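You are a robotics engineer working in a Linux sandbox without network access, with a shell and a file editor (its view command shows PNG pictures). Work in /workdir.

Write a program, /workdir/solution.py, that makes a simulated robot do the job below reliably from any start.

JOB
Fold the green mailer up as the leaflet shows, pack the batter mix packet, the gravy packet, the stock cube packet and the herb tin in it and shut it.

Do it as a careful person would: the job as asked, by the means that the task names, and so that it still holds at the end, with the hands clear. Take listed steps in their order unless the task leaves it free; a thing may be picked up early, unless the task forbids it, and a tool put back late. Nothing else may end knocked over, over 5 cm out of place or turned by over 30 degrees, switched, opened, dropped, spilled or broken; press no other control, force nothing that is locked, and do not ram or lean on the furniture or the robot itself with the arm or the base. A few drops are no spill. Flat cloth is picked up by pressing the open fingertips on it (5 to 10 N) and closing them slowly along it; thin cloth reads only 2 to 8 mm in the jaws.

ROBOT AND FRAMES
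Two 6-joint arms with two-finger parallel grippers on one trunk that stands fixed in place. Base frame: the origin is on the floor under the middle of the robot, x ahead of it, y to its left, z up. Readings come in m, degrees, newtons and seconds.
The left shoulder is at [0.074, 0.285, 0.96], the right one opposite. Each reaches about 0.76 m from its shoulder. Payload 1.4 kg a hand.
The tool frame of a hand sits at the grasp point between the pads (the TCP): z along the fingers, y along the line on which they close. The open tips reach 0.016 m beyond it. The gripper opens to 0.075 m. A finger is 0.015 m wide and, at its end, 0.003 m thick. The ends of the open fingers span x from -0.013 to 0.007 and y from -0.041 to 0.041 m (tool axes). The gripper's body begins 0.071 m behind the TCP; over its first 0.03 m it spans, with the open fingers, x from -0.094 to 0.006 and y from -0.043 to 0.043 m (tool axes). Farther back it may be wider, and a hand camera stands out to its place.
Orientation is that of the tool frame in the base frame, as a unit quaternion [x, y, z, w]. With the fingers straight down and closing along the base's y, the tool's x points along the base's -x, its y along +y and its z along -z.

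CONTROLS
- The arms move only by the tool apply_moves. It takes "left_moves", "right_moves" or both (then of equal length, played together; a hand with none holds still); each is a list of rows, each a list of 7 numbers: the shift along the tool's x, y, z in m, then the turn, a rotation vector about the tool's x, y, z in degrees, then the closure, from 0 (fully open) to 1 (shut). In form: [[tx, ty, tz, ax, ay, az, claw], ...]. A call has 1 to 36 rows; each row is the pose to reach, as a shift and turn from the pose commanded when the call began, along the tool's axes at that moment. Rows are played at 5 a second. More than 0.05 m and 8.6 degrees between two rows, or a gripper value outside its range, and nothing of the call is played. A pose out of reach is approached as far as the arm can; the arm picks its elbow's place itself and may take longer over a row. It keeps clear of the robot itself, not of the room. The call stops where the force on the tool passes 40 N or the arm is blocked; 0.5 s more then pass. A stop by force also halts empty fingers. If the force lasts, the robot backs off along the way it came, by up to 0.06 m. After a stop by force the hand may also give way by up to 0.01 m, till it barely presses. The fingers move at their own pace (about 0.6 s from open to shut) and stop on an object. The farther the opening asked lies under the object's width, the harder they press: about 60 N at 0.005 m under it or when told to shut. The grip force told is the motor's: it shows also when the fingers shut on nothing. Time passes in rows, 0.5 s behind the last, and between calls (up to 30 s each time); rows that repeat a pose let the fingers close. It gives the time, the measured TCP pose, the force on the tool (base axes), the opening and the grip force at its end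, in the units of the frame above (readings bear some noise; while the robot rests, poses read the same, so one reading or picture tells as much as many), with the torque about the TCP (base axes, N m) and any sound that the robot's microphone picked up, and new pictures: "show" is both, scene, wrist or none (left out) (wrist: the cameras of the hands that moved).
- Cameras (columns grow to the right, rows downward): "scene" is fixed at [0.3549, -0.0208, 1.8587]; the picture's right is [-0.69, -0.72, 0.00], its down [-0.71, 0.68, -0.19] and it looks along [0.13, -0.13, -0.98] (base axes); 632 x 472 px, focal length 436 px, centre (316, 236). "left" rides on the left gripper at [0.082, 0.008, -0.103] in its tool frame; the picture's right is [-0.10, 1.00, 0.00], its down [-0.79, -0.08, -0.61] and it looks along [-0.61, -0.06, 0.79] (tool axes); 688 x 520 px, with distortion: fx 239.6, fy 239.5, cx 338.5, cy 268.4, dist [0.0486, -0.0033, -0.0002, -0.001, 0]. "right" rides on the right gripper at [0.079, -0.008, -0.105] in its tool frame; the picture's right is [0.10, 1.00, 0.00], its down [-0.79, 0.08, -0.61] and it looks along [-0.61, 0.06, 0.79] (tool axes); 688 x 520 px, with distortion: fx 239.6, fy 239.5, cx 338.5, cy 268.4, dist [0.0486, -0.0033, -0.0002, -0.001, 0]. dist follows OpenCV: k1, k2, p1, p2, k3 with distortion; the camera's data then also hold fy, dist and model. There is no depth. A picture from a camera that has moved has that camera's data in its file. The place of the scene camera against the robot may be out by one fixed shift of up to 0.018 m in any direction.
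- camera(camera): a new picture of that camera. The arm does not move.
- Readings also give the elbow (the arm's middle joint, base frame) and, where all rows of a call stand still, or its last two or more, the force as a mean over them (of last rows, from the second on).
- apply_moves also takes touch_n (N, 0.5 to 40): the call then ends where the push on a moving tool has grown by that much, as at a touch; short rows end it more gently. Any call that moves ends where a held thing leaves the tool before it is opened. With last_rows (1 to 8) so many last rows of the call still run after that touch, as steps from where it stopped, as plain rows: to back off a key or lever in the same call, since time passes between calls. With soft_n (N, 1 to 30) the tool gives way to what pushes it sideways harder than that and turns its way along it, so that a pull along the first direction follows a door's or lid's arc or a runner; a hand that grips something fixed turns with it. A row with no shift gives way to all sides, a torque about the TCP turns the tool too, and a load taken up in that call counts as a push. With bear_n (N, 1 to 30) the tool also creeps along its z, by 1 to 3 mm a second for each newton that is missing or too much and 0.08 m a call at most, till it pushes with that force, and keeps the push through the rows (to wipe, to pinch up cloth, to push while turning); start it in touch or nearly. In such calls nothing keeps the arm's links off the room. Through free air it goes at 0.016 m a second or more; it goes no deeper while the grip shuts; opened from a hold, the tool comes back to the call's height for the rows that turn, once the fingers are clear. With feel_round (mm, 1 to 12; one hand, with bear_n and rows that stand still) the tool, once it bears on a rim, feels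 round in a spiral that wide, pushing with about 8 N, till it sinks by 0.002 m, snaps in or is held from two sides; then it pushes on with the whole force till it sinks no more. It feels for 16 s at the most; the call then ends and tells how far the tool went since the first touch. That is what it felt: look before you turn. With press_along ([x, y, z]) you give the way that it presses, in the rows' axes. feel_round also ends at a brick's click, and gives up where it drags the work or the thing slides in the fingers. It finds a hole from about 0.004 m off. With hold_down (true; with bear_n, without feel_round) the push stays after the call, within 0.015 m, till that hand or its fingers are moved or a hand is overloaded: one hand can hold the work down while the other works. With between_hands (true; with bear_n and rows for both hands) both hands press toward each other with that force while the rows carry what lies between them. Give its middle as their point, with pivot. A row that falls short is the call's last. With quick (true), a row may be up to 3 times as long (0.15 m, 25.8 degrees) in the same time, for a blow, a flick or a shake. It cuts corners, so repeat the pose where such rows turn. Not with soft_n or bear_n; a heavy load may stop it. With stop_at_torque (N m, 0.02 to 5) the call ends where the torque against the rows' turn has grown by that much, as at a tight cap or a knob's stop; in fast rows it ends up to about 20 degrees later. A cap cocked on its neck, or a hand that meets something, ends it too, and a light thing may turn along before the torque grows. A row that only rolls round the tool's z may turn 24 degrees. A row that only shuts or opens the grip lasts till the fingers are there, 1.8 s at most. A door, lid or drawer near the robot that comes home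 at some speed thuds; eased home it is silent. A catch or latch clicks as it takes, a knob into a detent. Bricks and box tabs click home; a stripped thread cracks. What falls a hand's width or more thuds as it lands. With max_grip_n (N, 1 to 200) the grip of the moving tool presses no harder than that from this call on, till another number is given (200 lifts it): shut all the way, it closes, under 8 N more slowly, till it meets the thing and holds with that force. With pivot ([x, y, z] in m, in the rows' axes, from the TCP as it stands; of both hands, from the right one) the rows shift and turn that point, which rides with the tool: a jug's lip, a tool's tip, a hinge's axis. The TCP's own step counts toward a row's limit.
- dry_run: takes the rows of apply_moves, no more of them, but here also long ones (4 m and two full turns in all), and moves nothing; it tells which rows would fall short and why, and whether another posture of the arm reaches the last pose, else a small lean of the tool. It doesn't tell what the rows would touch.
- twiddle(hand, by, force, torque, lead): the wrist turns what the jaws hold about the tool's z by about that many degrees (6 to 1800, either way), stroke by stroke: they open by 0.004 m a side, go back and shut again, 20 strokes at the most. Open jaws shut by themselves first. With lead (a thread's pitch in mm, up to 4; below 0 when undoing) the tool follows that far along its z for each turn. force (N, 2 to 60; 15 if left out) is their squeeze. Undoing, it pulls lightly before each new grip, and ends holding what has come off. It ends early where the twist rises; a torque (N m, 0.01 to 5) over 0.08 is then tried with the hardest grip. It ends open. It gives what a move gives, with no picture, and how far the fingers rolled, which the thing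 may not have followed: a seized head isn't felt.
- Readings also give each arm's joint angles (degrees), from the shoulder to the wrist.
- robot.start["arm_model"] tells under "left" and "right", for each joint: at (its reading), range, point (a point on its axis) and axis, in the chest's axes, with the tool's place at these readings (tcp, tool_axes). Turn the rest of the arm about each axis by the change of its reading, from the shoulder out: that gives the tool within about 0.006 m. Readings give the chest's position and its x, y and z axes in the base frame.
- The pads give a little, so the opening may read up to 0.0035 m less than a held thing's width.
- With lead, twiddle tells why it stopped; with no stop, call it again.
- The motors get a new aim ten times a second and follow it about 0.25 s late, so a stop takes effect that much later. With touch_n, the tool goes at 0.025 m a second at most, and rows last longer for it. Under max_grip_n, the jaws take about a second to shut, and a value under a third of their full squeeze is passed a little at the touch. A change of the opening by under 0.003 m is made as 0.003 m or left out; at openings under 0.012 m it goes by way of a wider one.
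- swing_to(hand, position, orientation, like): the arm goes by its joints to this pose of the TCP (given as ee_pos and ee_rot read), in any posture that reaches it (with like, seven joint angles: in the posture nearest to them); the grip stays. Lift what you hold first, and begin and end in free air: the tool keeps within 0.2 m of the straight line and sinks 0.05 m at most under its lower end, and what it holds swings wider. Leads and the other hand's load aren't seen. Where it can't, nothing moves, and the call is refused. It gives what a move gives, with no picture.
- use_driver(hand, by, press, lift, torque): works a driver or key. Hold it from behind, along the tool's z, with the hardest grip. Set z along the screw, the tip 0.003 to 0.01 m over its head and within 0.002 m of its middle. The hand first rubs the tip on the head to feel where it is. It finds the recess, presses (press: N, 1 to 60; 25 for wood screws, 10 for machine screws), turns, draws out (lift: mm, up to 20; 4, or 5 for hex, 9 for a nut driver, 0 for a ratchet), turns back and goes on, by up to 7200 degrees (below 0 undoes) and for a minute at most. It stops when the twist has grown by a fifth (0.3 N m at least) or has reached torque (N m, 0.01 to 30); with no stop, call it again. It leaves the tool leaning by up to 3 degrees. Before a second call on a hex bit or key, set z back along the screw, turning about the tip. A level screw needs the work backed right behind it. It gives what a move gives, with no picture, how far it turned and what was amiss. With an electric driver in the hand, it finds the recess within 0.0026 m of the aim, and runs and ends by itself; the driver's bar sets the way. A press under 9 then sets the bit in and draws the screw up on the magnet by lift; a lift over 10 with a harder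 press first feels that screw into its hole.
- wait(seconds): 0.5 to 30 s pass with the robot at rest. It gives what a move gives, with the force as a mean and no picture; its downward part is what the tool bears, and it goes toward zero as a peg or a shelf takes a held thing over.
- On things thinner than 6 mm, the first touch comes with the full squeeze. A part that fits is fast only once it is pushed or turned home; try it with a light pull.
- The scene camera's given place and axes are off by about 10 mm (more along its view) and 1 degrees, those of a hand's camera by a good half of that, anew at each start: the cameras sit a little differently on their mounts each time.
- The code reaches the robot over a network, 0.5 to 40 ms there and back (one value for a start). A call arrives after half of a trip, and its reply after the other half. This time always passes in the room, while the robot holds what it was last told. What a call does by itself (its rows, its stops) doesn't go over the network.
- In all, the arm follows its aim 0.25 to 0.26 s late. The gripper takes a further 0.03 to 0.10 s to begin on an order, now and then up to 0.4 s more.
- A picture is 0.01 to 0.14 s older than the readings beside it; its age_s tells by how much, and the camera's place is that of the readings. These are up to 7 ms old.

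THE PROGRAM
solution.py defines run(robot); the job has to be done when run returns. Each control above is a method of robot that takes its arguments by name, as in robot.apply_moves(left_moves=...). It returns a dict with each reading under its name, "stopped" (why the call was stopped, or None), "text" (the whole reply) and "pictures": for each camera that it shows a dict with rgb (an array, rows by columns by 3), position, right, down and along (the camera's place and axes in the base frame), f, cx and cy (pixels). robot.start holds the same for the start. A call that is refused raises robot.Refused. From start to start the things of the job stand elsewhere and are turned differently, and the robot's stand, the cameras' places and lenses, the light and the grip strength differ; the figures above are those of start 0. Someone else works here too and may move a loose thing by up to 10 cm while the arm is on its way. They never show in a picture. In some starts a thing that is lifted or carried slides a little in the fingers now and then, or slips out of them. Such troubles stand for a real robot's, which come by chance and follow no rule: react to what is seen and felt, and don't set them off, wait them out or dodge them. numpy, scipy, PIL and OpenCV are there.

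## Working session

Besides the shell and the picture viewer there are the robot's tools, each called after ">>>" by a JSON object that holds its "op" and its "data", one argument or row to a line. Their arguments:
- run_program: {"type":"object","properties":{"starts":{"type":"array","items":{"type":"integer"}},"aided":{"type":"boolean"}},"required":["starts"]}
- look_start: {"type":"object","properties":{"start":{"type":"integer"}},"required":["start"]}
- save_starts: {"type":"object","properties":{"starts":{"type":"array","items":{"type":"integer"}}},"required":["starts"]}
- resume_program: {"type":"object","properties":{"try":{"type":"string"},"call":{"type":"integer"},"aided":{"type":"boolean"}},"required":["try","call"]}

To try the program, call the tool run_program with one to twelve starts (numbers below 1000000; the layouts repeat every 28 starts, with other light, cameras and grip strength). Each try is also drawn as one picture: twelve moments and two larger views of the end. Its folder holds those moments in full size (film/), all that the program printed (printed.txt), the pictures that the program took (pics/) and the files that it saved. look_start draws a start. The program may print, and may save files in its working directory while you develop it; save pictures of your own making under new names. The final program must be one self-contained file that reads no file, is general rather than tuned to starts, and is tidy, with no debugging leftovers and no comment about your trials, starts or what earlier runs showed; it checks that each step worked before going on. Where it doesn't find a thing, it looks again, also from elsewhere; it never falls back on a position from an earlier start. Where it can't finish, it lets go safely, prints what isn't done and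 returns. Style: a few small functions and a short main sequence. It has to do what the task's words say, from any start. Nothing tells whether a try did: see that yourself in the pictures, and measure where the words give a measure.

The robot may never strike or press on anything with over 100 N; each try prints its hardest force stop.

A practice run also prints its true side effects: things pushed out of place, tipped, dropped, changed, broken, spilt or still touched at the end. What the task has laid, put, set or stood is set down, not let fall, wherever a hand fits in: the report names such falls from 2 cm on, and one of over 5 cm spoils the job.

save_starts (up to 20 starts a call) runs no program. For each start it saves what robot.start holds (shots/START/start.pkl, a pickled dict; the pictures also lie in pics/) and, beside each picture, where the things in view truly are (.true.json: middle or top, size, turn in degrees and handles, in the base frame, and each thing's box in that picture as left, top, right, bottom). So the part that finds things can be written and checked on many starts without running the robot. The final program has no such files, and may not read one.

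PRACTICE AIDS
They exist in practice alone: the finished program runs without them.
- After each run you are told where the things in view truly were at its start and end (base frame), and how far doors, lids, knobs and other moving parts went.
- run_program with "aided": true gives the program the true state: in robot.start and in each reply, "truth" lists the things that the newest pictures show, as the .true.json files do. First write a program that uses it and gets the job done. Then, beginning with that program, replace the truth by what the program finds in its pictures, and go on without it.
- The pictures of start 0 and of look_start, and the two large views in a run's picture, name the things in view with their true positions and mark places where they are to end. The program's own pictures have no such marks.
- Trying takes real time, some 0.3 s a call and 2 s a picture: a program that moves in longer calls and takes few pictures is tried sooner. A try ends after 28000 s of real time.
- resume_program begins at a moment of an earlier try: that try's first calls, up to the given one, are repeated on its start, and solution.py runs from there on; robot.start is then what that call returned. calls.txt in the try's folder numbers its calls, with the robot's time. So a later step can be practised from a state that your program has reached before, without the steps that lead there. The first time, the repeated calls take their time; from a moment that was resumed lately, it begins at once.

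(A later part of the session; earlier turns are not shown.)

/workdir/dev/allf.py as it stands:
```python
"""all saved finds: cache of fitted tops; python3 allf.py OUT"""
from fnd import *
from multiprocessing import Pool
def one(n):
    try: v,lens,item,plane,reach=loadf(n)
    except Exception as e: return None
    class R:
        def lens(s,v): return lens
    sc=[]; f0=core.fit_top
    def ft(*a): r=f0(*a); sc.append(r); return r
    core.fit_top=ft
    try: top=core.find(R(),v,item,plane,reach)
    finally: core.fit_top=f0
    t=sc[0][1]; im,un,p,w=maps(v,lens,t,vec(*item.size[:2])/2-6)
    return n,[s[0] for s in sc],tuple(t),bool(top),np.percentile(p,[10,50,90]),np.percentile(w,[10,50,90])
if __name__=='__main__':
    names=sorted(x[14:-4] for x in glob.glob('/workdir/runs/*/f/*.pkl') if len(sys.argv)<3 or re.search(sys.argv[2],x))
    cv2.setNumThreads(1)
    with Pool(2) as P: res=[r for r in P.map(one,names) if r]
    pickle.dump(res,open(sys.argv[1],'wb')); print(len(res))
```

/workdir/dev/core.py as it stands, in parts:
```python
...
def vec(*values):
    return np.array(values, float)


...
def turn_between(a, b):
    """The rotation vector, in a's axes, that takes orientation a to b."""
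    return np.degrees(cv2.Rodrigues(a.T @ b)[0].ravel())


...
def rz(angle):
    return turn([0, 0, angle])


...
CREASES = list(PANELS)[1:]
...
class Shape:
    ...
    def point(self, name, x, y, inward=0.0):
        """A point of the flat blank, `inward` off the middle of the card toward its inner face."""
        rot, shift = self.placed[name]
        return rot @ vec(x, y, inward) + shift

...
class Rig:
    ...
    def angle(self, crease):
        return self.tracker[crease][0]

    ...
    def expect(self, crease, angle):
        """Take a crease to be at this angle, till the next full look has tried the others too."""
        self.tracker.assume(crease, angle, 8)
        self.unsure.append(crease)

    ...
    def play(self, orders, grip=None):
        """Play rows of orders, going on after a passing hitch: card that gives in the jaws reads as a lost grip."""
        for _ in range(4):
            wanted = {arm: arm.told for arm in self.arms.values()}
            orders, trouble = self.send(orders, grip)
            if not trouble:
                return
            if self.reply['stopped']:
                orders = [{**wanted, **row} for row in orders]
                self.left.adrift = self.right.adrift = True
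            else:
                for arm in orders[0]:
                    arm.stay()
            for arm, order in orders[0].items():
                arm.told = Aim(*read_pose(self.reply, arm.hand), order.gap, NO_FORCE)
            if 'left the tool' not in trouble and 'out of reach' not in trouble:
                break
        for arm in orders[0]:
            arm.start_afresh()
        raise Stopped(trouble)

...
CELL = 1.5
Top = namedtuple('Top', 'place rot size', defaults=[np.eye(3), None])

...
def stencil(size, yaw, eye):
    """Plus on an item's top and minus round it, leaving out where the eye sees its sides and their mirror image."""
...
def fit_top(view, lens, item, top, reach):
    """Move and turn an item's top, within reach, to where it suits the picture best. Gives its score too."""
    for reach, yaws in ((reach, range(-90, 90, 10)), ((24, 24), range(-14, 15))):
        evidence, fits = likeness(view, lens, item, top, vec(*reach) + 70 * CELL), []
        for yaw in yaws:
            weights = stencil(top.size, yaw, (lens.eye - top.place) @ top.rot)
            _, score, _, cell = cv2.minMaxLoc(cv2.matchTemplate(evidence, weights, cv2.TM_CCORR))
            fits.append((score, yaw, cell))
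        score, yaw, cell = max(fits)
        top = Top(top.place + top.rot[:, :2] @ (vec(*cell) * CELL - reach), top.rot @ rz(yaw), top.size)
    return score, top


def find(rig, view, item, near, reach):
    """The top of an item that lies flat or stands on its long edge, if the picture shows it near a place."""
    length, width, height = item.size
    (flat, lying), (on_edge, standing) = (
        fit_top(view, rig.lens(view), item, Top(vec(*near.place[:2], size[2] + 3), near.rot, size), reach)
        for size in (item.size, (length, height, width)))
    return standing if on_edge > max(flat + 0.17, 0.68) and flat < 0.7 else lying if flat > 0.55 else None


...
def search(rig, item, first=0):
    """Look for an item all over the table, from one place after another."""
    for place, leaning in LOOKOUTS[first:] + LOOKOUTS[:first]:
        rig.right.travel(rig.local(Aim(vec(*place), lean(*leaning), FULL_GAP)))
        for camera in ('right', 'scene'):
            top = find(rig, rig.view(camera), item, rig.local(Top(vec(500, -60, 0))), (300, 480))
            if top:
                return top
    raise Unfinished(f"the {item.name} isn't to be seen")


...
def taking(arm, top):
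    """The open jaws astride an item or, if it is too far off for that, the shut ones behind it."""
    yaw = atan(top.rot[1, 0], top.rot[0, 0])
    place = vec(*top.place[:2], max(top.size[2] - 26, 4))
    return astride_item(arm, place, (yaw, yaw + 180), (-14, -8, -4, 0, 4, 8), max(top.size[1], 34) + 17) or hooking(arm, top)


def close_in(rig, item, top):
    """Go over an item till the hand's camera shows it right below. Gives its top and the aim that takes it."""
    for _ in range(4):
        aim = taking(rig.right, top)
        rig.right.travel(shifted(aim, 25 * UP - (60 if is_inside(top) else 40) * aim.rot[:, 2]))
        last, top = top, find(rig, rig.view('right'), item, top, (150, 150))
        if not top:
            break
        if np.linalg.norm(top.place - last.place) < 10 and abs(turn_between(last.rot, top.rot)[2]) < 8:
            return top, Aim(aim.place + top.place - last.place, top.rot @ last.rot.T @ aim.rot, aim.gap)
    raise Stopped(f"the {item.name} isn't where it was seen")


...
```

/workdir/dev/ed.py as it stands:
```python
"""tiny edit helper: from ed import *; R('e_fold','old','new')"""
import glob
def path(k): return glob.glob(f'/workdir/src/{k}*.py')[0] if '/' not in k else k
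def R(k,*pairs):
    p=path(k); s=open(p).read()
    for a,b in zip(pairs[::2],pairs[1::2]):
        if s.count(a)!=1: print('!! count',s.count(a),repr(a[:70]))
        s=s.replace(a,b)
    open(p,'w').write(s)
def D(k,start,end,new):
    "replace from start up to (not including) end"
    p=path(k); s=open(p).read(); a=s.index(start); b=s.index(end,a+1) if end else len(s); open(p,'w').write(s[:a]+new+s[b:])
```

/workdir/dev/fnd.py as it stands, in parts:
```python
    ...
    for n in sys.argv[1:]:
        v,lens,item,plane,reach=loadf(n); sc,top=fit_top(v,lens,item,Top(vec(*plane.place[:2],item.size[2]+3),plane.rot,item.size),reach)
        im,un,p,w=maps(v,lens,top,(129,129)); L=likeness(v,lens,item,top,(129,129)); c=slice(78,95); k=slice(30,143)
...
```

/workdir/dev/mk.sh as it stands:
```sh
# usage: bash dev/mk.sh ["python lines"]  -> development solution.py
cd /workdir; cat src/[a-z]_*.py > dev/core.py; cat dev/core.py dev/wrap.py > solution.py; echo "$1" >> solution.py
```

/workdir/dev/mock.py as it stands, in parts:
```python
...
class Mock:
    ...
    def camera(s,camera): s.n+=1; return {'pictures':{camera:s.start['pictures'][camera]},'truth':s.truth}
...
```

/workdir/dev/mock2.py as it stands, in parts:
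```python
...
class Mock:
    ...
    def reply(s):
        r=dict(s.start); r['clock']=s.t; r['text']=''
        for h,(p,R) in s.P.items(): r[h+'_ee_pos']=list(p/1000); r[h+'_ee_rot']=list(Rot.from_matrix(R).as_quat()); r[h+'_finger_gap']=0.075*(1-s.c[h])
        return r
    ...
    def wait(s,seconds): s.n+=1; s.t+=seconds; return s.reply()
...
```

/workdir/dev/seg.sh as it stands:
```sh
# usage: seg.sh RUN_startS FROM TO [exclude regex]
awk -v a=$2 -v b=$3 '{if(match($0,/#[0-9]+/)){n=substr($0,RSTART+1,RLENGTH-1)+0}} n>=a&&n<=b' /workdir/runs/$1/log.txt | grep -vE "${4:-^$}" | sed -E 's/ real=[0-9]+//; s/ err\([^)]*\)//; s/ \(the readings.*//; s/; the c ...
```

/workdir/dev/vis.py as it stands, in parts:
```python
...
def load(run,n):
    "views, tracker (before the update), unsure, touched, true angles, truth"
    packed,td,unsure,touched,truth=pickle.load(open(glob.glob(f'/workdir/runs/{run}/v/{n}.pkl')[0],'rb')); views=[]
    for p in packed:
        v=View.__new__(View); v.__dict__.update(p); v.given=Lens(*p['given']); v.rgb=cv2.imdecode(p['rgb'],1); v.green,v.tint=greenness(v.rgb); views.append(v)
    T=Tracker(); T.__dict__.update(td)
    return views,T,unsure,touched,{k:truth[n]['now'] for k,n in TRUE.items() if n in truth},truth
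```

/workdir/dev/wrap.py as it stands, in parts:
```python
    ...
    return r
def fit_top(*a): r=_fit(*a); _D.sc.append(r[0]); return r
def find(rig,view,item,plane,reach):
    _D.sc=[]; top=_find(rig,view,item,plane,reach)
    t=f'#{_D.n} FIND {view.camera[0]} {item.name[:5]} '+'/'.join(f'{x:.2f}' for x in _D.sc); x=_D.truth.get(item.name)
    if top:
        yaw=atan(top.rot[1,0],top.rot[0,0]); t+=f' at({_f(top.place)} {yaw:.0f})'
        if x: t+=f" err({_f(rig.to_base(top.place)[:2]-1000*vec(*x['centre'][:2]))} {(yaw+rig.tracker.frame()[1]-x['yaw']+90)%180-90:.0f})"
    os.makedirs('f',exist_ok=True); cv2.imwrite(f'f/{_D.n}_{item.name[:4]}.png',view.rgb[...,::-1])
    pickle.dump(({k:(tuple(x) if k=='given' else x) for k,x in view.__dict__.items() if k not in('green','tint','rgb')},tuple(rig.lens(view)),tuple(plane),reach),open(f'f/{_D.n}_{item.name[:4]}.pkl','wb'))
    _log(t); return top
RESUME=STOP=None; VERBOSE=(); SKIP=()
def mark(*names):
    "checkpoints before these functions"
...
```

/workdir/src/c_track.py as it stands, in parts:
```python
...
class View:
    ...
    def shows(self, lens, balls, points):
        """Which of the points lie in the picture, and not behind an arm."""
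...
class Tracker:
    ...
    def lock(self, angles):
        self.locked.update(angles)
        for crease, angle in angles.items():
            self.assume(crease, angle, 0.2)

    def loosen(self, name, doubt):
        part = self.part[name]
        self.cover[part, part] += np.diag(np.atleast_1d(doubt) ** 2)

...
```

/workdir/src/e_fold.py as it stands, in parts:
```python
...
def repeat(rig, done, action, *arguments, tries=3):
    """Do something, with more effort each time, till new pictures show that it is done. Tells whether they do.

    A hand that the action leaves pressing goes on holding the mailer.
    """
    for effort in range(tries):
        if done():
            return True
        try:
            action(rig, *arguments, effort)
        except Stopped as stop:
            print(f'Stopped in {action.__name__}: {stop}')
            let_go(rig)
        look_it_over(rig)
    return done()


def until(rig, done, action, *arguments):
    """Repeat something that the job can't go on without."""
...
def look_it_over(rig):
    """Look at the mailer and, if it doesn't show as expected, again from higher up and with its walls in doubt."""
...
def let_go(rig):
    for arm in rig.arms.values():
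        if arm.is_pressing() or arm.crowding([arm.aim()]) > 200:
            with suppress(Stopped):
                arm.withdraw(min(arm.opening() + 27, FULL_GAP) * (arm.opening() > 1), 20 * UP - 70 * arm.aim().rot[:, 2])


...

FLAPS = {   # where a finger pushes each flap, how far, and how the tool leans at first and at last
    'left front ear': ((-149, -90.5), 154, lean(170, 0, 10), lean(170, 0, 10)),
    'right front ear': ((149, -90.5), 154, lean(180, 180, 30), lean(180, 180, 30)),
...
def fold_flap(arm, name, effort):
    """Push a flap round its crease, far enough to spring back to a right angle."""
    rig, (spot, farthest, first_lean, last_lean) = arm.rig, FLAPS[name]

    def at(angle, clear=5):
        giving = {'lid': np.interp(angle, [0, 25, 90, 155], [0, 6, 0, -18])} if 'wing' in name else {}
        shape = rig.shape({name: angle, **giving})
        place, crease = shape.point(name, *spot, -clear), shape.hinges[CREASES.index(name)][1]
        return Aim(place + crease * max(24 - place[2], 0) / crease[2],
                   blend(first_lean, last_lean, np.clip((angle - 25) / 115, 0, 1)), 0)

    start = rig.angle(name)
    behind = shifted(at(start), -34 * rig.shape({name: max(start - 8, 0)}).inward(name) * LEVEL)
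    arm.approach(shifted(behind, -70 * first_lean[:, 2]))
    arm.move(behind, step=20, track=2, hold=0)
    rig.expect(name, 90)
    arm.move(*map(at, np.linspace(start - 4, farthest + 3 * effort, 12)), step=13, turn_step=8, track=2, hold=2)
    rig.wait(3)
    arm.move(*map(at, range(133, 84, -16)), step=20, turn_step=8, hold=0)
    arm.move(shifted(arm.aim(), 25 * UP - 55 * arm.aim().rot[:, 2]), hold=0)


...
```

```bash
cd /workdir/dev; cat > /tmp/t.py <<'E'
import sys; sys.path.insert(0,'/workdir/dev')
from fnd import *
res=pickle.load(open('/tmp/f0.pkl','rb')); rows={}
for n,sc,t,ok,p,w in res:
    if sc[0]<.75: continue
    rgb=cv2.imread(f'/workdir/runs/{n}.png')[::4,::4,::-1].astype(np.float32)
    r,g,b=np.log(rgb+15+.23*np.percentile(rgb,85)).reshape(-1,3).T
    m=(r>g)&(g>np.percentile(g,40))&(r-b>.08)
    rows.setdefault(n[-4:],[]).append((p[1],w[1],np.median((r-2*g+b)[m]),np.median((r-b)[m]),m.mean(),np.percentile((r-2*g+b)[m],90)))
for k,r in rows.items():
    r=np.array(r); print(k,'pink sd',r[:,0].std().round(3),'->',(r[:,0]-r[:,2]).std().round(3),np.percentile(r[:,0]-r[:,2],[0,5,50,95,100]).round(2),'warm sd',r[:,1].std().round(3),'->',(r[:,1]-r[:,3]).std().round(3),np.percentile(r[:,1]-r[:,3],[0,5,50,95,100]).round(2),'| wood',np.percentile(r[:,2],[0,50,100]).round(2),np.percentile(r[:,3],[0,50,100]).round(2),r[:,4].min().round(2),np.percentile(r[:,5]-r[:,2],[50,95]).round(2))
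E
python3 /tmp/t.py
```

```text
grav pink sd 0.04 -> 0.053 [0.11 0.13 0.25 0.32 0.36] warm sd 0.108 -> 0.109 [-0.06  0.01  0.13  0.36  0.47] | wood [-0.06 -0.02  0.09] [0.13 0.22 0.45] 0.13 [0.03 0.13]
stoc pink sd 0.063 -> 0.076 [0.47 0.52 0.64 0.76 0.79] warm sd 0.13 -> 0.101 [0.13 0.19 0.33 0.49 0.55] | wood [-0.05 -0.02  0.09] [0.12 0.23 0.45] 0.15 [0.03 0.13]
batt pink sd 0.048 -> 0.058 [-0.55 -0.52 -0.39 -0.31 -0.29] warm sd 0.123 -> 0.078 [0.26 0.27 0.42 0.52 0.57] | wood [-0.06 -0.02  0.09] [0.13 0.23 0.45] 0.15 [0.03 0.13]
herb pink sd 0.032 -> 0.037 [0.08 0.1  0.19 0.23 0.25] warm sd 0.083 -> 0.069 [-1.   -0.96 -0.85 -0.75 -0.64] | wood [-0.11 -0.02  0.09] [0.1  0.19 0.45] 0.11 [0.02 0.13]
```

```bash
cd /workdir/dev; python3 - <<'E'
from ed import *
R('f',"(0.1, 0.38), (0.04, 9)","(0.1, 0.42), (-0.12, 9)","(-0.02, 9), (-9, -0.33)","(0, 9), (-9, -0.3)",
"def likeness(view, lens, item, plane, reach):","def likeness(view, lens, item, plane, reach, strictness=0):",
"""    margins = [np.minimum(tint - low, high - tint) for tint, (low, high) in
               ((red - 2 * green + blue, item.pinkness), (red - blue, item.warmth))]
    return np.clip(np.minimum(*margins) / 0.04, -1, 1)""",
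"""    by_pinkness, by_warmth = (np.minimum(tint - low, high - tint) for tint, (low, high) in
                              ((red - 2 * green + blue, item.pinkness), (red - blue, item.warmth)))
    return np.clip(np.minimum(by_pinkness - strictness, by_warmth) / 0.04, -1, 1)""",
"""    for reach, yaws in ((reach, range(-90, 90, 10)), ((24, 24), range(-14, 15))):
        evidence, fits = likeness(view, lens, item, top, vec(*reach) + 70 * CELL), []
        for yaw in yaws:
            weights = stencil(top.size, yaw, (lens.eye - top.place) @ top.rot)
            _, score, _, cell = cv2.minMaxLoc(cv2.matchTemplate(evidence, weights, cv2.TM_CCORR))
            fits.append((score, yaw, cell))
""","""    for reach, yaws, levels in ((reach, range(-90, 90, 10), [0]), ((24, 24), range(-20, 21), [0, 0.03, 0.06])):
        maps, fits = [likeness(view, lens, item, top, vec(*reach) + 70 * CELL, level) for level in levels], []
        for yaw in yaws:
            weights = stencil(top.size, yaw, (lens.eye - top.place) @ top.rot)
            for evidence in maps:
                _, score, _, cell = cv2.minMaxLoc(cv2.matchTemplate(evidence, weights, cv2.TM_CCORR))
                fits.append((score, yaw, cell))
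""")
E
cd ..; bash dev/mk.sh; cd dev; time python3 allf.py /tmp/f1.pkl; python3 - <<'E'
import pickle,numpy as np
a=pickle.load(open('/tmp/f0.pkl','rb')); b=pickle.load(open('/tmp/f1.pkl','rb'))
for x,y in zip(a,b):
    if x[3]!=y[3] or .45<y[1][0]<.72: print(x[0],np.round(x[1],2),x[3],np.round(y[1],2),y[3],np.linalg.norm(x[2][0]-y[2][0]).round())
E
```

```text
501
123_start65/f/463_stoc [0.63 0.55] True [0.63 0.58] True 0.0
123_start65/f/541_stoc [0.66 0.58] True [0.66 0.58] True 0.0
123_start66/f/464_stoc [0.71 0.69] True [0.71 0.69] True 0.0
123_start72/f/464_grav [0.69 0.65] True [0.6  0.67] True 10.0
123_start72/f/469_batt [0.57 0.77] True [0.57 0.77] True 0.0
123_start72/f/471_herb [0.92 0.62] True [0.65 0.68] True 3.0
123_start72/f/473_grav [0.69 0.67] True [0.59 0.67] True 8.0
123_start72/f/500_grav [0.54 0.62] False [0.61 0.59] True 18.0
123_start72/f/501_grav [0.53 0.62] False [0.51 0.62] False 60.0
123_start72/f/600_batt [0.55 0.77] True [0.55 0.77] True 0.0
123_start85/f/481_batt [0.64 0.51] True [0.64 0.53] True 0.0
123_start85/f/586_batt [0.63 0.5 ] True [0.63 0.52] True 0.0
123_start85/f/622_herb [0.9  0.81] True [0.65 0.82] True 2.0
127_start56/f/484_herb [0.69 0.65] True [0.71 0.65] True 1.0
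127_start61/f/520_grav [0.51 0.54] False [0.94 0.79] True 8.0
127_start61/f/535_grav [0.44 0.5 ] False [0.92 0.8 ] True 8.0
127_start61/f/542_grav [0.47 0.56] False [0.47 0.7 ] True 2.0
127_start61/f/550_grav [0.48 0.56] False [0.48 0.69] True 2.0
127_start61/f/553_grav [0.5  0.52] False [0.93 0.75] True 8.0
127_start61/f/571_grav [0.5  0.53] False [0.93 0.75] True 7.0
127_start61/f/587_grav [0.54 0.55] False [0.94 0.8 ] True 7.0
127_start62/f/508_batt [0.51 0.42] False [0.51 0.48] False 0.0
127_start62/f/650_batt [0.59 0.53] True [0.59 0.53] True 0.0
127_start64/f/468_grav [0.51 0.62] False [0.59 0.75] True 4.0
127_start64/f/474_stoc [0.52 0.56] False [0.52 0.56] False 0.0
127_start64/f/478_batt [0.57 0.54] True [0.57 0.54] True 0.0
127_start64/f/483_grav [0.49 0.63] False [0.58 0.75] True 2.0
127_start64/f/515_grav [0.52 0.63] False [0.61 0.75] True 4.0
127_start64/f/516_grav [0.14 0.19] False [0.5  0.66] False 70.0
127_start64/f/556_stoc [0.49 0.54] False [0.49 0.54] False 0.0
127_start64/f/595_batt [0.66 0.55] True [0.66 0.55] True 0.0
127_start67/f/509_herb [0.66 0.69] True [0.65 0.67] True 0.0
127_start69/f/575_grav [0.64 0.73] True [0.71 0.79] True 2.0
127_start69/f/577_stoc [0.65 0.56] True [0.65 0.57] True 0.0
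127_start69/f/585_grav [0.65 0.72] True [0.72 0.78] True 3.0
127_start69/f/614_grav [0.62 0.7 ] True [0.68 0.76] True 0.0
127_start69/f/653_stoc [0.62 0.5 ] True [0.62 0.53] True 0.0
127_start69/f/773_herb [0.56 0.6 ] True [0.58 0.62] True 0.0
127_start70/f/613_stoc [0.71 0.69] True [0.71 0.69] True 0.0
real	1m25.646s
user	2m42.898s
sys	0m5.279s
```

```bash
cd /workdir/dev; python3 - <<'E'
from ed import *
R('f',"(0, 9), (-9, -0.3)","(0, 9), (-9, -0.31)",
"""    by_pinkness, by_warmth = (np.minimum(tint - low, high - tint) for tint, (low, high) in
                              ((red - 2 * green + blue, item.pinkness), (red - blue, item.warmth)))
    return np.clip(np.minimum(by_pinkness - strictness, by_warmth) / 0.04, -1, 1)""",
"""    margins = [np.minimum(tint - low, high - tint) for tint, (low, high) in
               ((red - 2 * green + blue, item.pinkness), (red - blue, item.warmth))]
    return np.clip((np.minimum(*margins) - strictness) / 0.04, -1, 1)""",
"Top = namedtuple('Top', 'place rot size', defaults=[np.eye(3), None])","Top = namedtuple('Top', 'place rot size score', defaults=[np.eye(3), None, 0])",
"best. Gives its score too.","best.",
"top.rot @ rz(yaw), top.size)\n    return score, top","top.rot @ rz(yaw), top.size, score)\n    return top",
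"""    (flat, lying), (on_edge, standing) = (
        fit_top(view, rig.lens(view), item, Top(vec(*near.place[:2], size[2] + 3), near.rot, size), reach)
        for size in (item.size, (length, height, width)))
    return standing if on_edge > max(flat + 0.17, 0.68) and flat < 0.7 else lying if flat > 0.55 else None
""","""    lying, standing = (fit_top(view, rig.lens(view), item, Top(vec(*near.place[:2], size[2] + 3), near.rot, size), reach)
                       for size in (item.size, (length, height, width)))
    if lying.score < 0.7 < standing.score and standing.score > lying.score + 0.17:
        return standing
    return lying if lying.score > 0.55 else None
""",
'''from one place after another."""
''','''from one place after another, asking less and less of how plainly it shows."""
    best, enough = Top(None), 0.86
''',
"""            if top:
                return top
    raise Unf""","""            if top and top.score > best.score:
                best = top
            if best.score > enough:
                return best
            enough -= 0.04
    raise Unf""",
"""    for _ in range(4):
        aim = taking(rig.right, top)
""","""    for slack in (10, 13, 18, 24, 24):
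        aim = taking(rig.right, top)
""",
"< 10 and abs(turn_between(last.rot, top.rot)[2]) < 8:","< slack and abs(turn_between(last.rot, top.rot)[2]) < 0.8 * slack:")
R('e',"""FLAPS = {   # where a finger pushes each flap, how far, and how the tool leans at first and at last
    'left front ear': ((-149, -90.5), 154,""","""FLAPS = {   # where a finger pushes each flap, how far, and how the tool leans at first and at last
    'left front ear': ((-149, -90.5), 154,""",
'''    """Push a flap round its crease, far enough to spring back to a right angle."""
''','''    """Push a flap round its crease, far enough to spring back to a right angle.

    A wing is pushed low down at first, so that its crease gives before the lid's does.
    """
''',
"""        giving = {'lid': np.interp(angle, [0, 25, 90, 155], [0, 6, 0, -18])} if 'wing' in name else {}
        shape = rig.shape({name: angle, **giving})
        place, crease = shape.point(name, *spot, -clear), shape.hinges[CREASES.index(name)][1]
""","""        shape = rig.shape({name: angle, 'lid': lid + is_wing * np.interp(angle, [0, 25, 90, 155], [0, 6, 0, -18])})
        lower = is_wing * np.interp(angle, [35, 85], [1, 0]) * vec(6 * arm.side, 21)
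        place, crease = shape.point(name, *spot - lower, -clear), shape.hinges[CREASES.index(name)][1]
""",
"    start = rig.angle(name)\n    behind","    start, lid, is_wing = rig.angle(name), rig.angle('lid'), 'wing' in name\n    behind",
"    rig.expect(name, 90)\n","    rig.expect(name, 90)\n    rig.tracker.loosen('lid', 6 * is_wing)\n",
"""        let_go(rig)
        look_it_over(rig)


# ---------------------------------------------------------------- the tuck""","""        let_go(rig)
        look_it_over(rig)
    rig.tracker.lock({'front': 89, 'back': 90})


# ---------------------------------------------------------------- the tuck""")
R('/workdir/dev/wrap.py',"_D.sc.append(r[0])","_D.sc.append(r.score)")
R('/workdir/dev/allf.py',"t=sc[0][1]","t=sc[0]","[s[0] for s in sc]","[s.score for s in sc]")
R('/workdir/dev/fnd.py',"sc,top=fit_top(v,lens,item,Top(vec(*plane.place[:2],item.size[2]+3),plane.rot,item.size),reach)","top=fit_top(v,lens,item,Top(vec(*plane.place[:2],item.size[2]+3),plane.rot,item.size),reach); sc=top.score")
E
cd ..; bash dev/mk.sh; cd dev; python3 allf.py /tmp/f2.pkl 'herb|grav'; python3 - <<'E'
import pickle,numpy as np
a={x[0]:x for x in pickle.load(open('/tmp/f0.pkl','rb'))}; b=pickle.load(open('/tmp/f2.pkl','rb'))
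for y in b:
    x=a[y[0]]
    if x[3]!=y[3] or y[1][0]<x[1][0]-.06: print(x[0],np.round(x[1],2),x[3],np.round(y[1],2),y[3],np.linalg.norm(x[2][0]-y[2][0]).round())
E
cd ..; bash dev/seg.sh 127_start69 15 107 | grep -E "==|LOOK|lead" | awk 'NR<16'
```

```text
292
123_start66/f/462_grav [0.89 0.8 ] True [0.8  0.74] True 0.0
123_start66/f/470_grav [0.89 0.8 ] True [0.8  0.77] True 0.0
123_start66/f/499_grav [0.9  0.81] True [0.78 0.73] True 1.0
123_start66/f/534_grav [0.85 0.77] True [0.78 0.76] True 2.0
123_start72/f/464_grav [0.69 0.65] True [0.6  0.67] True 10.0
123_start72/f/471_herb [0.92 0.62] True [0.64 0.66] True 3.0
123_start72/f/473_grav [0.69 0.67] True [0.59 0.67] True 8.0
123_start72/f/500_grav [0.54 0.62] False [0.61 0.59] True 18.0
127_start61/f/520_grav [0.51 0.54] False [0.94 0.79] True 8.0
127_start61/f/535_grav [0.44 0.5 ] False [0.92 0.81] True 8.0
127_start61/f/553_grav [0.5  0.52] False [0.93 0.75] True 8.0
127_start61/f/571_grav [0.5  0.53] False [0.93 0.75] True 7.0
127_start61/f/587_grav [0.54 0.55] False [0.94 0.79] True 7.0
127_start62/f/517_grav [0.87 0.83] True [0.8  0.81] True 1.0
127_start62/f/547_grav [0.84 0.81] True [0.78 0.8 ] True 2.0
127_start64/f/468_grav [0.51 0.62] False [0.59 0.75] True 4.0
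127_start64/f/483_grav [0.49 0.63] False [0.58 0.75] True 2.0
127_start64/f/515_grav [0.52 0.63] False [0.61 0.75] True 4.0
#15 LOOK slr 0.89 at(457 112 -37)
== #15 STEP lay it within reach t=24
== #15 slide_blank 0 t=24
#20 LOOK slr 0.90 at(456 112 -37)
#25 lead l(-175 76 5) e(-4 7 -1) F(0 4 4) g0 r(180 -82 1) e(9 -13 0) F(2 -5 6) g0 
#26 lead l(-175 78 5) e(-2 -4 -1) F(1 1 2) g0 r(168 -77 2) e(11 4 2) F(3 2 0) g0 
#27 lead l(-177 88 5) e(-4 -11 -1) F(2 1 2) g0 r(145 -84 2) e(8 11 1) F(3 3 1) g0 M+(-16 -1 -6 t0) 
#28 lead l(-178 101 5) e(-5 -14 -1) F(1 0 3) g0 r(128 -95 1) e(8 14 1) F(3 3 -1) g0 M+(-9 -3 -5 t0) 
#29 lead l(-177 115 5) e(-5 -15 -1) F(2 0 3) g0 r(112 -107 1) e(8 16 0) F(2 3 -1) g0 M+(-6 -1 -4 t0) 
#30 lead l(-176 123 4) e(-7 -21 -1) F(2 0 2) g0 r(96 -119 1) e(10 16 0) F(2 2 1) g0 M+(-6 -4 -4 t0) 
#31 lead l(-176 134 4) e(-9 -25 -1) F(2 1 2) g0 r(76 -129 1) e(10 15 0) F(3 3 1) g0 M+(-8 -4 -4 t0) 
#32 lead l(-174 144 4) e(-12 -27 -2) F(2 -1 3) g0 r(57 -138 1) e(10 15 0) F(2 2 2) g0 M+(-8 -4 -5 t0) 
#33 lead l(-172 152 3) e(-16 -30 -2) F(-2 -4 5) g0 r(35 -146 1) e(8 13 0) F(2 1 0) g0 M+(-8 -6 -4 t0) 
#34 lead l(-170 157 3) e(-21 -34 -2) F(-3 -3 2) g0 r(17 -147 1) e(9 18 1) F(2 1 0) g0 M+(-5 -7 -4 t0) 
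#35 lead l(-165 163 3) e(-23 -35 -2) F(-3 -5 3) g0 r(-5 -152 2) e(8 21 1) F(1 3 1) g0 M+(-6 -7 -3 t0) 
```

```bash
cd /workdir/dev; python3 - <<'E'
from ed import *
R('f',"""    for reach, yaws, levels in ((reach, range(-90, 90, 10), [0]), ((24, 24), range(-20, 21), [0, 0.03, 0.06])):
        maps, fits = [likeness(view, lens, item, top, vec(*reach) + 70 * CELL, level) for level in levels], []
""","""    for reach, yaws in ((reach, range(-90, 90, 10)), ((24, 24), range(-20, 21))):
        maps, fits = [likeness(view, lens, item, top, vec(*reach) + 70 * CELL, level) for level in (0, 0.03, 0.06)], []
""")
E
cd ..; bash dev/seg.sh 127_start69 36 107 | grep -E "==|LOOK|lead|touch" | sed -E 's/ g0//g' | cut -c1-120 | awk 'NR%2==0 || /==|LOOK/'
```

```text
#37 lead l(-154 173 4) e(-27 -36 -2) F(-4 -4 3) r(-45 -160 2) e(11 23 2) F(1 3 2) M+(-4 -8 -3 t0) 
#39 lead l(-152 175 4) e(-26 -35 -2) F(-3 -4 4) r(-48 -161 2) e(10 25 2) F(2 3 2) 
#46 LOOK slr 0.95 at(367 163 -83)
== #46 slide_blank 1 t=66
#51 LOOK slr 0.92 at(367 163 -84)
#55 touch_down l(-185 83 2) e(0 0 2) F(0 1 8) r(186 -84 -2) e(1 -1 -2) F(0 0 13) 
#57 lead l(-177 70 3) e(-3 -18 -1) F(0 -2 3) r(176 -77 -1) e(17 -9 0) F(5 -3 3) 
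#59 lead l(-177 81 4) e(0 -46 0) F(0 -6 4) r(159 -69 -1) e(27 -6 1) F(7 -5 4) M+(-1 3 -1 t0) 
#61 lead l(-177 84 4) e(0 -44 -1) F(-1 -3 5) r(158 -69 -1) e(31 -6 1) F(7 -4 5) 
#67 LOOK slr 0.95 at(372 171 -85)
== #67 slide_blank 2 t=91
#72 LOOK slr 0.92 at(372 171 -85)
#75 touch_down l(-185 84 15) e(0 1 -1) F(-1 0 1) r(184 -81 16) e(-1 2 0) F(0 0 0) 
#77 lead l(-178 76 4) e(-7 7 0) F(-3 3 3) r(184 -81 0) e(13 -12 0) F(4 -4 3) 
#79 lead l(-172 69 4) e(1 -41 -1) F(-1 -4 4) r(170 -73 0) e(21 -6 0) F(6 -3 4) M+(-2 2 0 t0) 
#81 lead l(-172 75 4) e(0 -44 -1) F(-1 -6 4) r(165 -71 0) e(25 -5 0) F(7 -4 5) 
#87 LOOK slr 0.96 at(372 171 -85)
== #87 slide_blank 3 t=116
#92 LOOK slr 0.92 at(371 171 -85)
#95 touch_down l(-185 84 15) e(0 1 -1) F(0 0 1) r(185 -84 13) e(0 -1 -3) F(0 1 1) 
#97 lead l(-178 76 4) e(-7 7 0) F(-2 3 4) r(180 -78 0) e(9 -9 0) F(3 -4 4) 
#99 lead l(-171 70 4) e(1 -39 -1) F(-1 -3 3) r(171 -74 1) e(20 -8 0) F(6 -2 5) 
#101 lead l(-172 79 4) e(1 -39 0) F(0 -4 3) r(164 -70 1) e(24 -7 0) F(6 -2 8) M+(-1 2 -1 t0) 
#107 LOOK slr 0.95 at(374 172 -86)
== #107 STEP fold the front wall t=141
== #107 raise_front 0 t=141
== #107 lift_front_edge 0 t=141
== #107 lift_lid 0 t=141
== #107 pinch_up_wing 0 t=141
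```

```bash
cd /workdir; bash dev/mk.sh "STOP=r'^(?!slide|lift_front|pack).* 3\$|fold_side.* 3'"; time python3 dev/mock2.py 5 2>&1 | tail -5 | cut -c1-200
```

```text
EXC AttributeError("'Mock' object has no attribute 'camera'") [('run', 2020), ('survey', 1034), ('view', 878), ('call', 1931)]
mock done 2 calls 0 pictures 8 s
real	0m0.534s
user	0m0.679s
sys	0m0.049s
```

```bash
cd /workdir; cat dev/mock2.py | cut -c1-200
```

```text
"""offline kinematic check of the dev solution.py: python3 dev/mock2.py START"""
import sys,os,pickle,importlib.util,numpy as np
from scipy.spatial.transform import Rotation as Rot
sp=importlib.util.spec_from_file_location('sol','/workdir/solution.py'); S=importlib.util.module_from_spec(sp); sp.loader.exec_module(S)
class Mock:
    class Refused(Exception): pass
    def __init__(s,st):
        s.start=pickle.load(open(f'/workdir/shots/{st}/start.pkl','rb'))
        if S.RESUME: s.start.update(pickle.load(open(S.RESUME,'rb'))[0]['reply']); s.start.pop('truth',0); s.start.pop('heard',0)
        s.P={h:S.read_pose(s.start,h) for h in S.SIDE}; s.c={h:0 for h in s.P}; s.t=0; s.n=0; s.pics=0
    def reply(s):
        r=dict(s.start); r['clock']=s.t; r['text']=''
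        for h,(p,R) in s.P.items(): r[h+'_ee_pos']=list(p/1000); r[h+'_ee_rot']=list(Rot.from_matrix(R).as_quat()); r[h+'_finger_gap']=0.075*(1-s.c[h])
        return r
    def apply_moves(s,**kw):
        s.n+=1
        for h in s.P:
            rows=kw.get(h+'_moves')
            if rows is None: continue
            assert 1<=len(rows)<=36; p0,R0=s.P[h]; n=len(rows); worst=99
            for row in rows:
                p,R=p0+R0@np.array(row[:3])*1000,R0@S.turn(row[3:6])
                if np.linalg.norm(p-s.P[h][0])>50 or np.linalg.norm(S.turn_between(R,s.P[h][1]))>8.6: S._log('ROW TOO LONG',h)
                assert 0<=row[6]<=1; s.P[h]=(p,R); s.c[h]=row[6]
                m,r=S.arm_balls(h,S.joints_for(h,p,R),75*(1-row[6])); worst=min(worst,(S.box_distance(m,*S.TRUNK)-r)[6:].min())
            if worst<5: S._log('   !TRUNK',h,round(worst))
        s.t+=0.5+0.2*n; return s.reply()
    def wait(s,seconds): s.n+=1; s.t+=seconds; return s.reply()
def look(rig):
    m.pics+=3; rig.touched,rig.unsure=False,[]; rig.clicks.update(left=2,right=2); return [S.View('scene',m.start['pictures']['scene'],m.start)]
def glance(rig,h): m.pics+=1
S.Rig.look,S.Rig.glance=look,glance
tr=S.Arm.move
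def move(arm,*aims,**k):
    if k.get('step')==40:
        c=max(arm.crowding([a]) for a in aims)
        if c>500: S._log('   !CROWD',arm.hand,round(c),'ends',round(arm.crowding([arm.aim()])),round(arm.crowding(aims[-1:])),S._f(arm.aim().place),'->',S._f(aims[-1].place))
    tr(arm,*aims,**k)
S.Arm.move=move
os.makedirs('/tmp/mock',exist_ok=True); os.chdir('/tmp/mock')
if os.path.exists('log.txt'): os.remove('log.txt')
m=Mock(int(sys.argv[1])); S.run(m); print('mock done',m.n,'calls',m.pics,'pictures',round(m.t),'s')
```

```bash
cd /workdir; python3 - <<'E'
import sys; sys.path.insert(0,'dev')
from ed import *
R('/workdir/dev/mock2.py',"    def wait(s,","    def camera(s,camera): return s.reply()\n    def wait(s,")
E
bash dev/mk.sh "RESUME='/workdir/runs/127_start69/st/843.pkl'"; python3 dev/mock2.py 13 2>&1 | tail -2 | cut -c1-200; grep -E "fold_flap |!" /tmp/mock/log.txt | cut -c1-100 | head -12;  bash dev/mk.sh "RESUME='/workdir/runs/127_start69/st/573.pkl'"; python3 dev/mock2.py 13 2>&1 | tail -2 | cut -c1-200; grep FIND /tmp/mock/log.txt | head -6; bash dev/mk.sh "RESUME='/workdir/runs/127_start69/st/413.pkl'"; python3 dev/mock2.py 13 2>&1 | tail -2 | cut -c1-200; bash dev/mk.sh "STOP=r'^(?!slide|lift_front|pack).* 3\$'"
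```

```text
EXC Unfinished("crease tuck didn't work") [('shut_lid', 1622), ('repeat', 2008), ('repeat', 987), ('swing_lid_shut', 1594)]
mock done 251 calls 45 pictures 333 s
#851 fold_flap r(130 102 104) e(0 -4 -5) F(1 -2 0) g0 
#860 fold_flap r(61 71 131) e(1 0 -1) F(1 -2 0) g0 
#862 fold_flap r(112 16 130) e(7 -12 0) F(1 -2 0) g0 
#863 fold_flap r(140 -1 204) e(7 -10 6) F(1 -2 0) g0 
#876 fold_flap l(-128 103 96) e(2 -5 -13) F(1 -2 -2) g0 
#886 fold_flap l(-62 69 133) e(0 1 0) F(1 -2 -2) g0 
#888 fold_flap l(-105 23 125) e(0 -6 -5) F(1 -2 -2) g0 
#889 fold_flap l(-125 -2 205) e(1 -5 6) F(1 -2 -2) g0 
EXC Unfinished("pack item didn't work") [('run', 2020), ('pack', 1875)]
mock done 124 calls 24 pictures 219 s
#575 FIND r gravy 0.65/0.60 at(520 168 24 100) err(-41 -15 -80)
#576 FIND s gravy 0.95/0.83 at(469 233 24 2) err(25 34 2)
#578 FIND r stock 0.73/0.66 at(510 229 22 130) err(-54 -8 -54)
#579 FIND s stock 0.91/0.88 at(464 305 22 1) err(23 38 -3)
#581 FIND r batte 0.38/0.64
#582 FIND s batte 0.91/0.78 at(474 160 25 5) err(26 33 0)
EXC Unfinished("fold side didn't work") [('run', 2020), ('fold_side_walls', 1535)]
mock done 158 calls 29 pictures 214 s
```

>>> {"op": "run_program", "data": {
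  "starts": [66,71,61,69,77,78,79,80,82,57,58,60],
  "aided": true
}}

```text
start 66: the program ran to its end; ended at 1458 s after 1069 calls; force stops 0; side effects: none; picture: runs/128_start66/film.png
truly, at the start (base frame, m): green mailer middle [0.368, 0.188, 0.741], turned -89.0 degrees; batter mix packet middle [0.471, -0.13, 0.755], turned 116.0 degrees; green mailer inside top [0.372, 0.188, 0.743], turned -89.0 degrees; gravy packet middle [0.539, -0.101, 0.754], turned 111.0 degrees; stock cube packet middle [0.608, -0.073, 0.753], turned 115.0 degrees; herb tin middle [0.676, -0.045, 0.754], turned 110.0 degrees; green mailer front wall middle [0.269, 0.186, 0.741], turned to 0.0 degrees (shut 90.0, open 0.0); green mailer right front ear middle [0.273, 0.051, 0.741], turned to -0.0 degrees (shut 90.0, open 0.0); green mailer right outer wall middle [0.371, 0.047, 0.741], turned to 0.0 degrees (shut 90.0, open 0.0); green mailer right wall top middle [0.371, 0.011, 0.741], turned to 0.0 degrees (shut 90.0, open 0.0); green mailer right inner wall middle [0.372, -0.024, 0.741], turned to 0.0 degrees (shut 90.0, open 0.0); green mailer back wall middle [0.467, 0.19, 0.741], turned to -0.0 degrees (shut 90.0, open 0.0); green mailer right back ear middle [0.468, 0.055, 0.741], turned to 0.0 degrees (shut 90.0, open 0.0); green mailer left front ear middle [0.268, 0.321, 0.741], turned to -0.0 degrees (shut 90.0, open 0.0); green mailer left outer wall middle [0.365, 0.329, 0.741], turned to 0.0 degrees (shut 90.0, open 0.0); pot stand frame middle [0.555, -0.565, 0.749], turned -90.0 degrees
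truly, at the end (base frame, m): green mailer left wall top middle [0.37, 0.291, 0.807], turned to 81.8 degrees (shut 90.0, open 0.0); green mailer left outer wall middle [0.37, 0.294, 0.774], turned to 89.6 degrees (shut 90.0, open 0.0); green mailer left lid wing middle [0.37, 0.28, 0.78], turned to 95.3 degrees (shut 90.0, open 0.0); green mailer left inner wall middle [0.37, 0.287, 0.775], turned to 97.5 degrees (shut 90.0, open 0.0); green mailer right wall top middle [0.376, 0.08, 0.807], turned to 88.4 degrees (shut 90.0, open 0.0); green mailer right outer wall middle [0.376, 0.077, 0.774], turned to 89.6 degrees (shut 90.0, open 0.0); green mailer right lid wing middle [0.376, 0.088, 0.78], turned to 89.3 degrees (shut 90.0, open 0.0); green mailer right inner wall middle [0.376, 0.084, 0.775], turned to 90.9 degrees (shut 90.0, open 0.0); green mailer lid middle [0.373, 0.185, 0.804], turned to 90.8 degrees (shut 90.0, open 0.0); green mailer tuck flap middle [0.309, 0.184, 0.773], turned to 88.8 degrees (shut 90.0, open 0.0); green mailer front wall middle [0.306, 0.184, 0.774], turned to 89.2 degrees (shut 90.0, open 0.0); green mailer back wall middle [0.439, 0.187, 0.774], turned to 91.2 degrees (shut 90.0, open 0.0); small steel tray middle [0.571, -0.088, 0.746], turned 113.0 degrees
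truly, parts that move: green mailer front wall turns from 90 (shut) to 0 (open) degrees: 0 at the start, 0 to 155.2 on the way, 89.2 at the end; green mailer right front ear turns from 90 (shut) to 0 (open) degrees: -0 at the start, -53.8 to 157.5 on the way, 89.6 at the end; green mailer right outer wall turns from 90 (shut) to 0 (open) degrees: 0 at the start, 0 to 90.4 on the way, 89.6 at the end; green mailer right wall top turns from 90 (shut) to 0 (open) degrees: 0 at the start, -0.3 to 98.2 on the way, 88.4 at the end; green mailer right inner wall turns from 90 (shut) to 0 (open) degrees: 0 at the start, -0.2 to 105.5 on the way, 90.9 at the end; green mailer back wall turns from 90 (shut) to 0 (open) degrees: -0 at the start, -0 to 160.3 on the way, 91.2 at the end; green mailer right back ear turns from 90 (shut) to 0 (open) degrees: 0 at the start, -70.4 to 152.5 on the way, 90 at the end; green mailer left front ear turns from 90 (shut) to 0 (open) degrees: -0 at the start, -59.1 to 160.1 on the way, 89.6 at the end
== #1069 END t=1457 real=2533

start 71: the program ran to its end; ended at 1183 s after 883 calls; force stops 0; side effects: none; picture: runs/128_start71/film.png
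truly, at the start (base frame, m): green mailer middle [0.352, 0.235, 0.741], turned -93.0 degrees; batter mix packet middle [0.256, -0.169, 0.755], turned 54.0 degrees; green mailer inside top [0.356, 0.235, 0.743], turned -93.0 degrees; gravy packet middle [0.313, -0.216, 0.754], turned 49.0 degrees; stock cube packet middle [0.37, -0.263, 0.753], turned 53.0 degrees; herb tin middle [0.428, -0.31, 0.754], turned 48.0 degrees; small steel tray middle [0.339, -0.238, 0.746], turned 51.0 degrees; green mailer right front ear middle [0.248, 0.105, 0.741], turned to -0.0 degrees (shut 90.0, open 0.0); green mailer right wall top middle [0.343, 0.059, 0.741], turned to 0.0 degrees (shut 90.0, open 0.0); green mailer right outer wall middle [0.345, 0.094, 0.741], turned to 0.0 degrees (shut 90.0, open 0.0); green mailer right inner wall middle [0.341, 0.023, 0.741], turned to 0.0 degrees (shut 90.0, open 0.0); green mailer front wall middle [0.253, 0.24, 0.741], turned to 0.0 degrees (shut 90.0, open 0.0); green mailer right back ear middle [0.443, 0.096, 0.741], turned to 0.0 degrees (shut 90.0, open 0.0); green mailer back wall middle [0.451, 0.23, 0.741], turned to -0.0 degrees (shut 90.0, open 0.0); green mailer right lid wing middle [0.543, 0.104, 0.741], turned to 0.0 degrees (shut 90.0, open 0.0); green mailer left front ear middle [0.261, 0.375, 0.741], turned to -0.0 degrees (shut 90.0, open 0.0)
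truly, at the end (base frame, m): green mailer left wall top middle [0.39, 0.301, 0.807], turned to 86.3 degrees (shut 90.0, open 0.0); green mailer left outer wall middle [0.39, 0.304, 0.774], turned to 89.6 degrees (shut 90.0, open 0.0); green mailer left lid wing middle [0.39, 0.293, 0.78], turned to 89.1 degrees (shut 90.0, open 0.0); green mailer left inner wall middle [0.39, 0.297, 0.775], turned to 93.0 degrees (shut 90.0, open 0.0); green mailer right wall top middle [0.395, 0.09, 0.807], turned to 86.6 degrees (shut 90.0, open 0.0); green mailer right outer wall middle [0.395, 0.087, 0.774], turned to 89.6 degrees (shut 90.0, open 0.0); green mailer right lid wing middle [0.395, 0.098, 0.78], turned to 89.1 degrees (shut 90.0, open 0.0); green mailer right inner wall middle [0.395, 0.094, 0.775], turned to 92.8 degrees (shut 90.0, open 0.0); green mailer lid middle [0.393, 0.196, 0.804], turned to 90.8 degrees (shut 90.0, open 0.0); green mailer tuck flap middle [0.329, 0.194, 0.773], turned to 88.8 degrees (shut 90.0, open 0.0); green mailer front wall middle [0.326, 0.194, 0.774], turned to 89.2 degrees (shut 90.0, open 0.0); green mailer back wall middle [0.458, 0.197, 0.774], turned to 91.2 degrees (shut 90.0, open 0.0); small steel tray middle [0.339, -0.237, 0.746], turned 51.0 degrees
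truly, parts that move: green mailer right front ear turns from 90 (shut) to 0 (open) degrees: -0 at the start, -40.7 to 154.6 on the way, 89.6 at the end; green mailer right wall top turns from 90 (shut) to 0 (open) degrees: 0 at the start, 0 to 87.4 on the way, 86.6 at the end; green mailer right outer wall turns from 90 (shut) to 0 (open) degrees: 0 at the start, 0 to 90.4 on the way, 89.6 at the end; green mailer right inner wall turns from 90 (shut) to 0 (open) degrees: 0 at the start, 0 to 99.9 on the way, 92.8 at the end; green mailer front wall turns from 90 (shut) to 0 (open) degrees: 0 at the start, 0 to 150.2 on the way, 89.2 at the end; green mailer right back ear turns from 90 (shut) to 0 (open) degrees: 0 at the start, -44 to 154.1 on the way, 90 at the end; green mailer back wall turns from 90 (shut) to 0 (open) degrees: -0 at the start, -0 to 152.5 on the way, 91.2 at the end; green mailer right lid wing turns from 90 (shut) to 0 (open) degrees: 0 at the start, 0 to 154.1 on the way, 89.1 at the end
== #883 END t=1182 real=2211

start 61: the program ran to its end; ended at 1213 s after 902 calls; force stops 0; side effects: none; picture: runs/128_start61/film.png
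truly, at the start (base frame, m): green mailer middle [0.449, 0.132, 0.741], turned -125.0 degrees; batter mix packet middle [0.492, -0.162, 0.755], turned -18.0 degrees; green mailer inside top [0.453, 0.13, 0.743], turned -125.0 degrees; gravy packet middle [0.465, -0.231, 0.754], turned -23.0 degrees; stock cube packet middle [0.438, -0.3, 0.753], turned -19.0 degrees; herb tin middle [0.412, -0.369, 0.754], turned -24.0 degrees; green mailer right front ear middle [0.292, 0.077, 0.741], turned to -0.0 degrees (shut 90.0, open 0.0); green mailer right wall top middle [0.349, -0.014, 0.741], turned to 0.0 degrees (shut 90.0, open 0.0); green mailer right outer wall middle [0.369, 0.016, 0.741], turned to 0.0 degrees (shut 90.0, open 0.0); green mailer right inner wall middle [0.329, -0.043, 0.741], turned to 0.0 degrees (shut 90.0, open 0.0); green mailer front wall middle [0.368, 0.188, 0.741], turned to 0.0 degrees (shut 90.0, open 0.0); green mailer right back ear middle [0.453, -0.034, 0.741], turned to 0.0 degrees (shut 90.0, open 0.0); green mailer back wall middle [0.531, 0.076, 0.741], turned to -0.0 degrees (shut 90.0, open 0.0); green mailer left front ear middle [0.445, 0.299, 0.741], turned to -0.0 degrees (shut 90.0, open 0.0); green mailer right lid wing middle [0.543, -0.08, 0.741], turned to 0.0 degrees (shut 90.0, open 0.0); green mailer left outer wall middle [0.529, 0.248, 0.741], turned to 0.0 degrees (shut 90.0, open 0.0)
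truly, at the end (base frame, m): green mailer middle [0.394, 0.167, 0.741], turned -90.0 degrees; green mailer left wall top middle [0.394, 0.273, 0.807], turned to 82.5 degrees (shut 90.0, open 0.0); green mailer left outer wall middle [0.394, 0.276, 0.774], turned to 89.6 degrees (shut 90.0, open 0.0); green mailer left lid wing middle [0.394, 0.264, 0.78], turned to 91.4 degrees (shut 90.0, open 0.0); green mailer left inner wall middle [0.394, 0.269, 0.775], turned to 96.8 degrees (shut 90.0, open 0.0); green mailer right wall top middle [0.394, 0.062, 0.807], turned to 82.3 degrees (shut 90.0, open 0.0); green mailer right outer wall middle [0.394, 0.059, 0.774], turned to 89.6 degrees (shut 90.0, open 0.0); green mailer right inner wall middle [0.394, 0.066, 0.775], turned to 97.0 degrees (shut 90.0, open 0.0); green mailer right lid wing middle [0.394, 0.072, 0.78], turned to 93.6 degrees (shut 90.0, open 0.0); green mailer lid middle [0.394, 0.167, 0.804], turned to 90.7 degrees (shut 90.0, open 0.0); green mailer tuck flap middle [0.33, 0.168, 0.773], turned to 88.9 degrees (shut 90.0, open 0.0); green mailer front wall middle [0.327, 0.168, 0.774], turned to 89.2 degrees (shut 90.0, open 0.0); green mailer back wall middle [0.46, 0.167, 0.774], turned to 91.2 degrees (shut 90.0, open 0.0); small steel tray middle [0.453, -0.263, 0.746], turned -21.0 degrees
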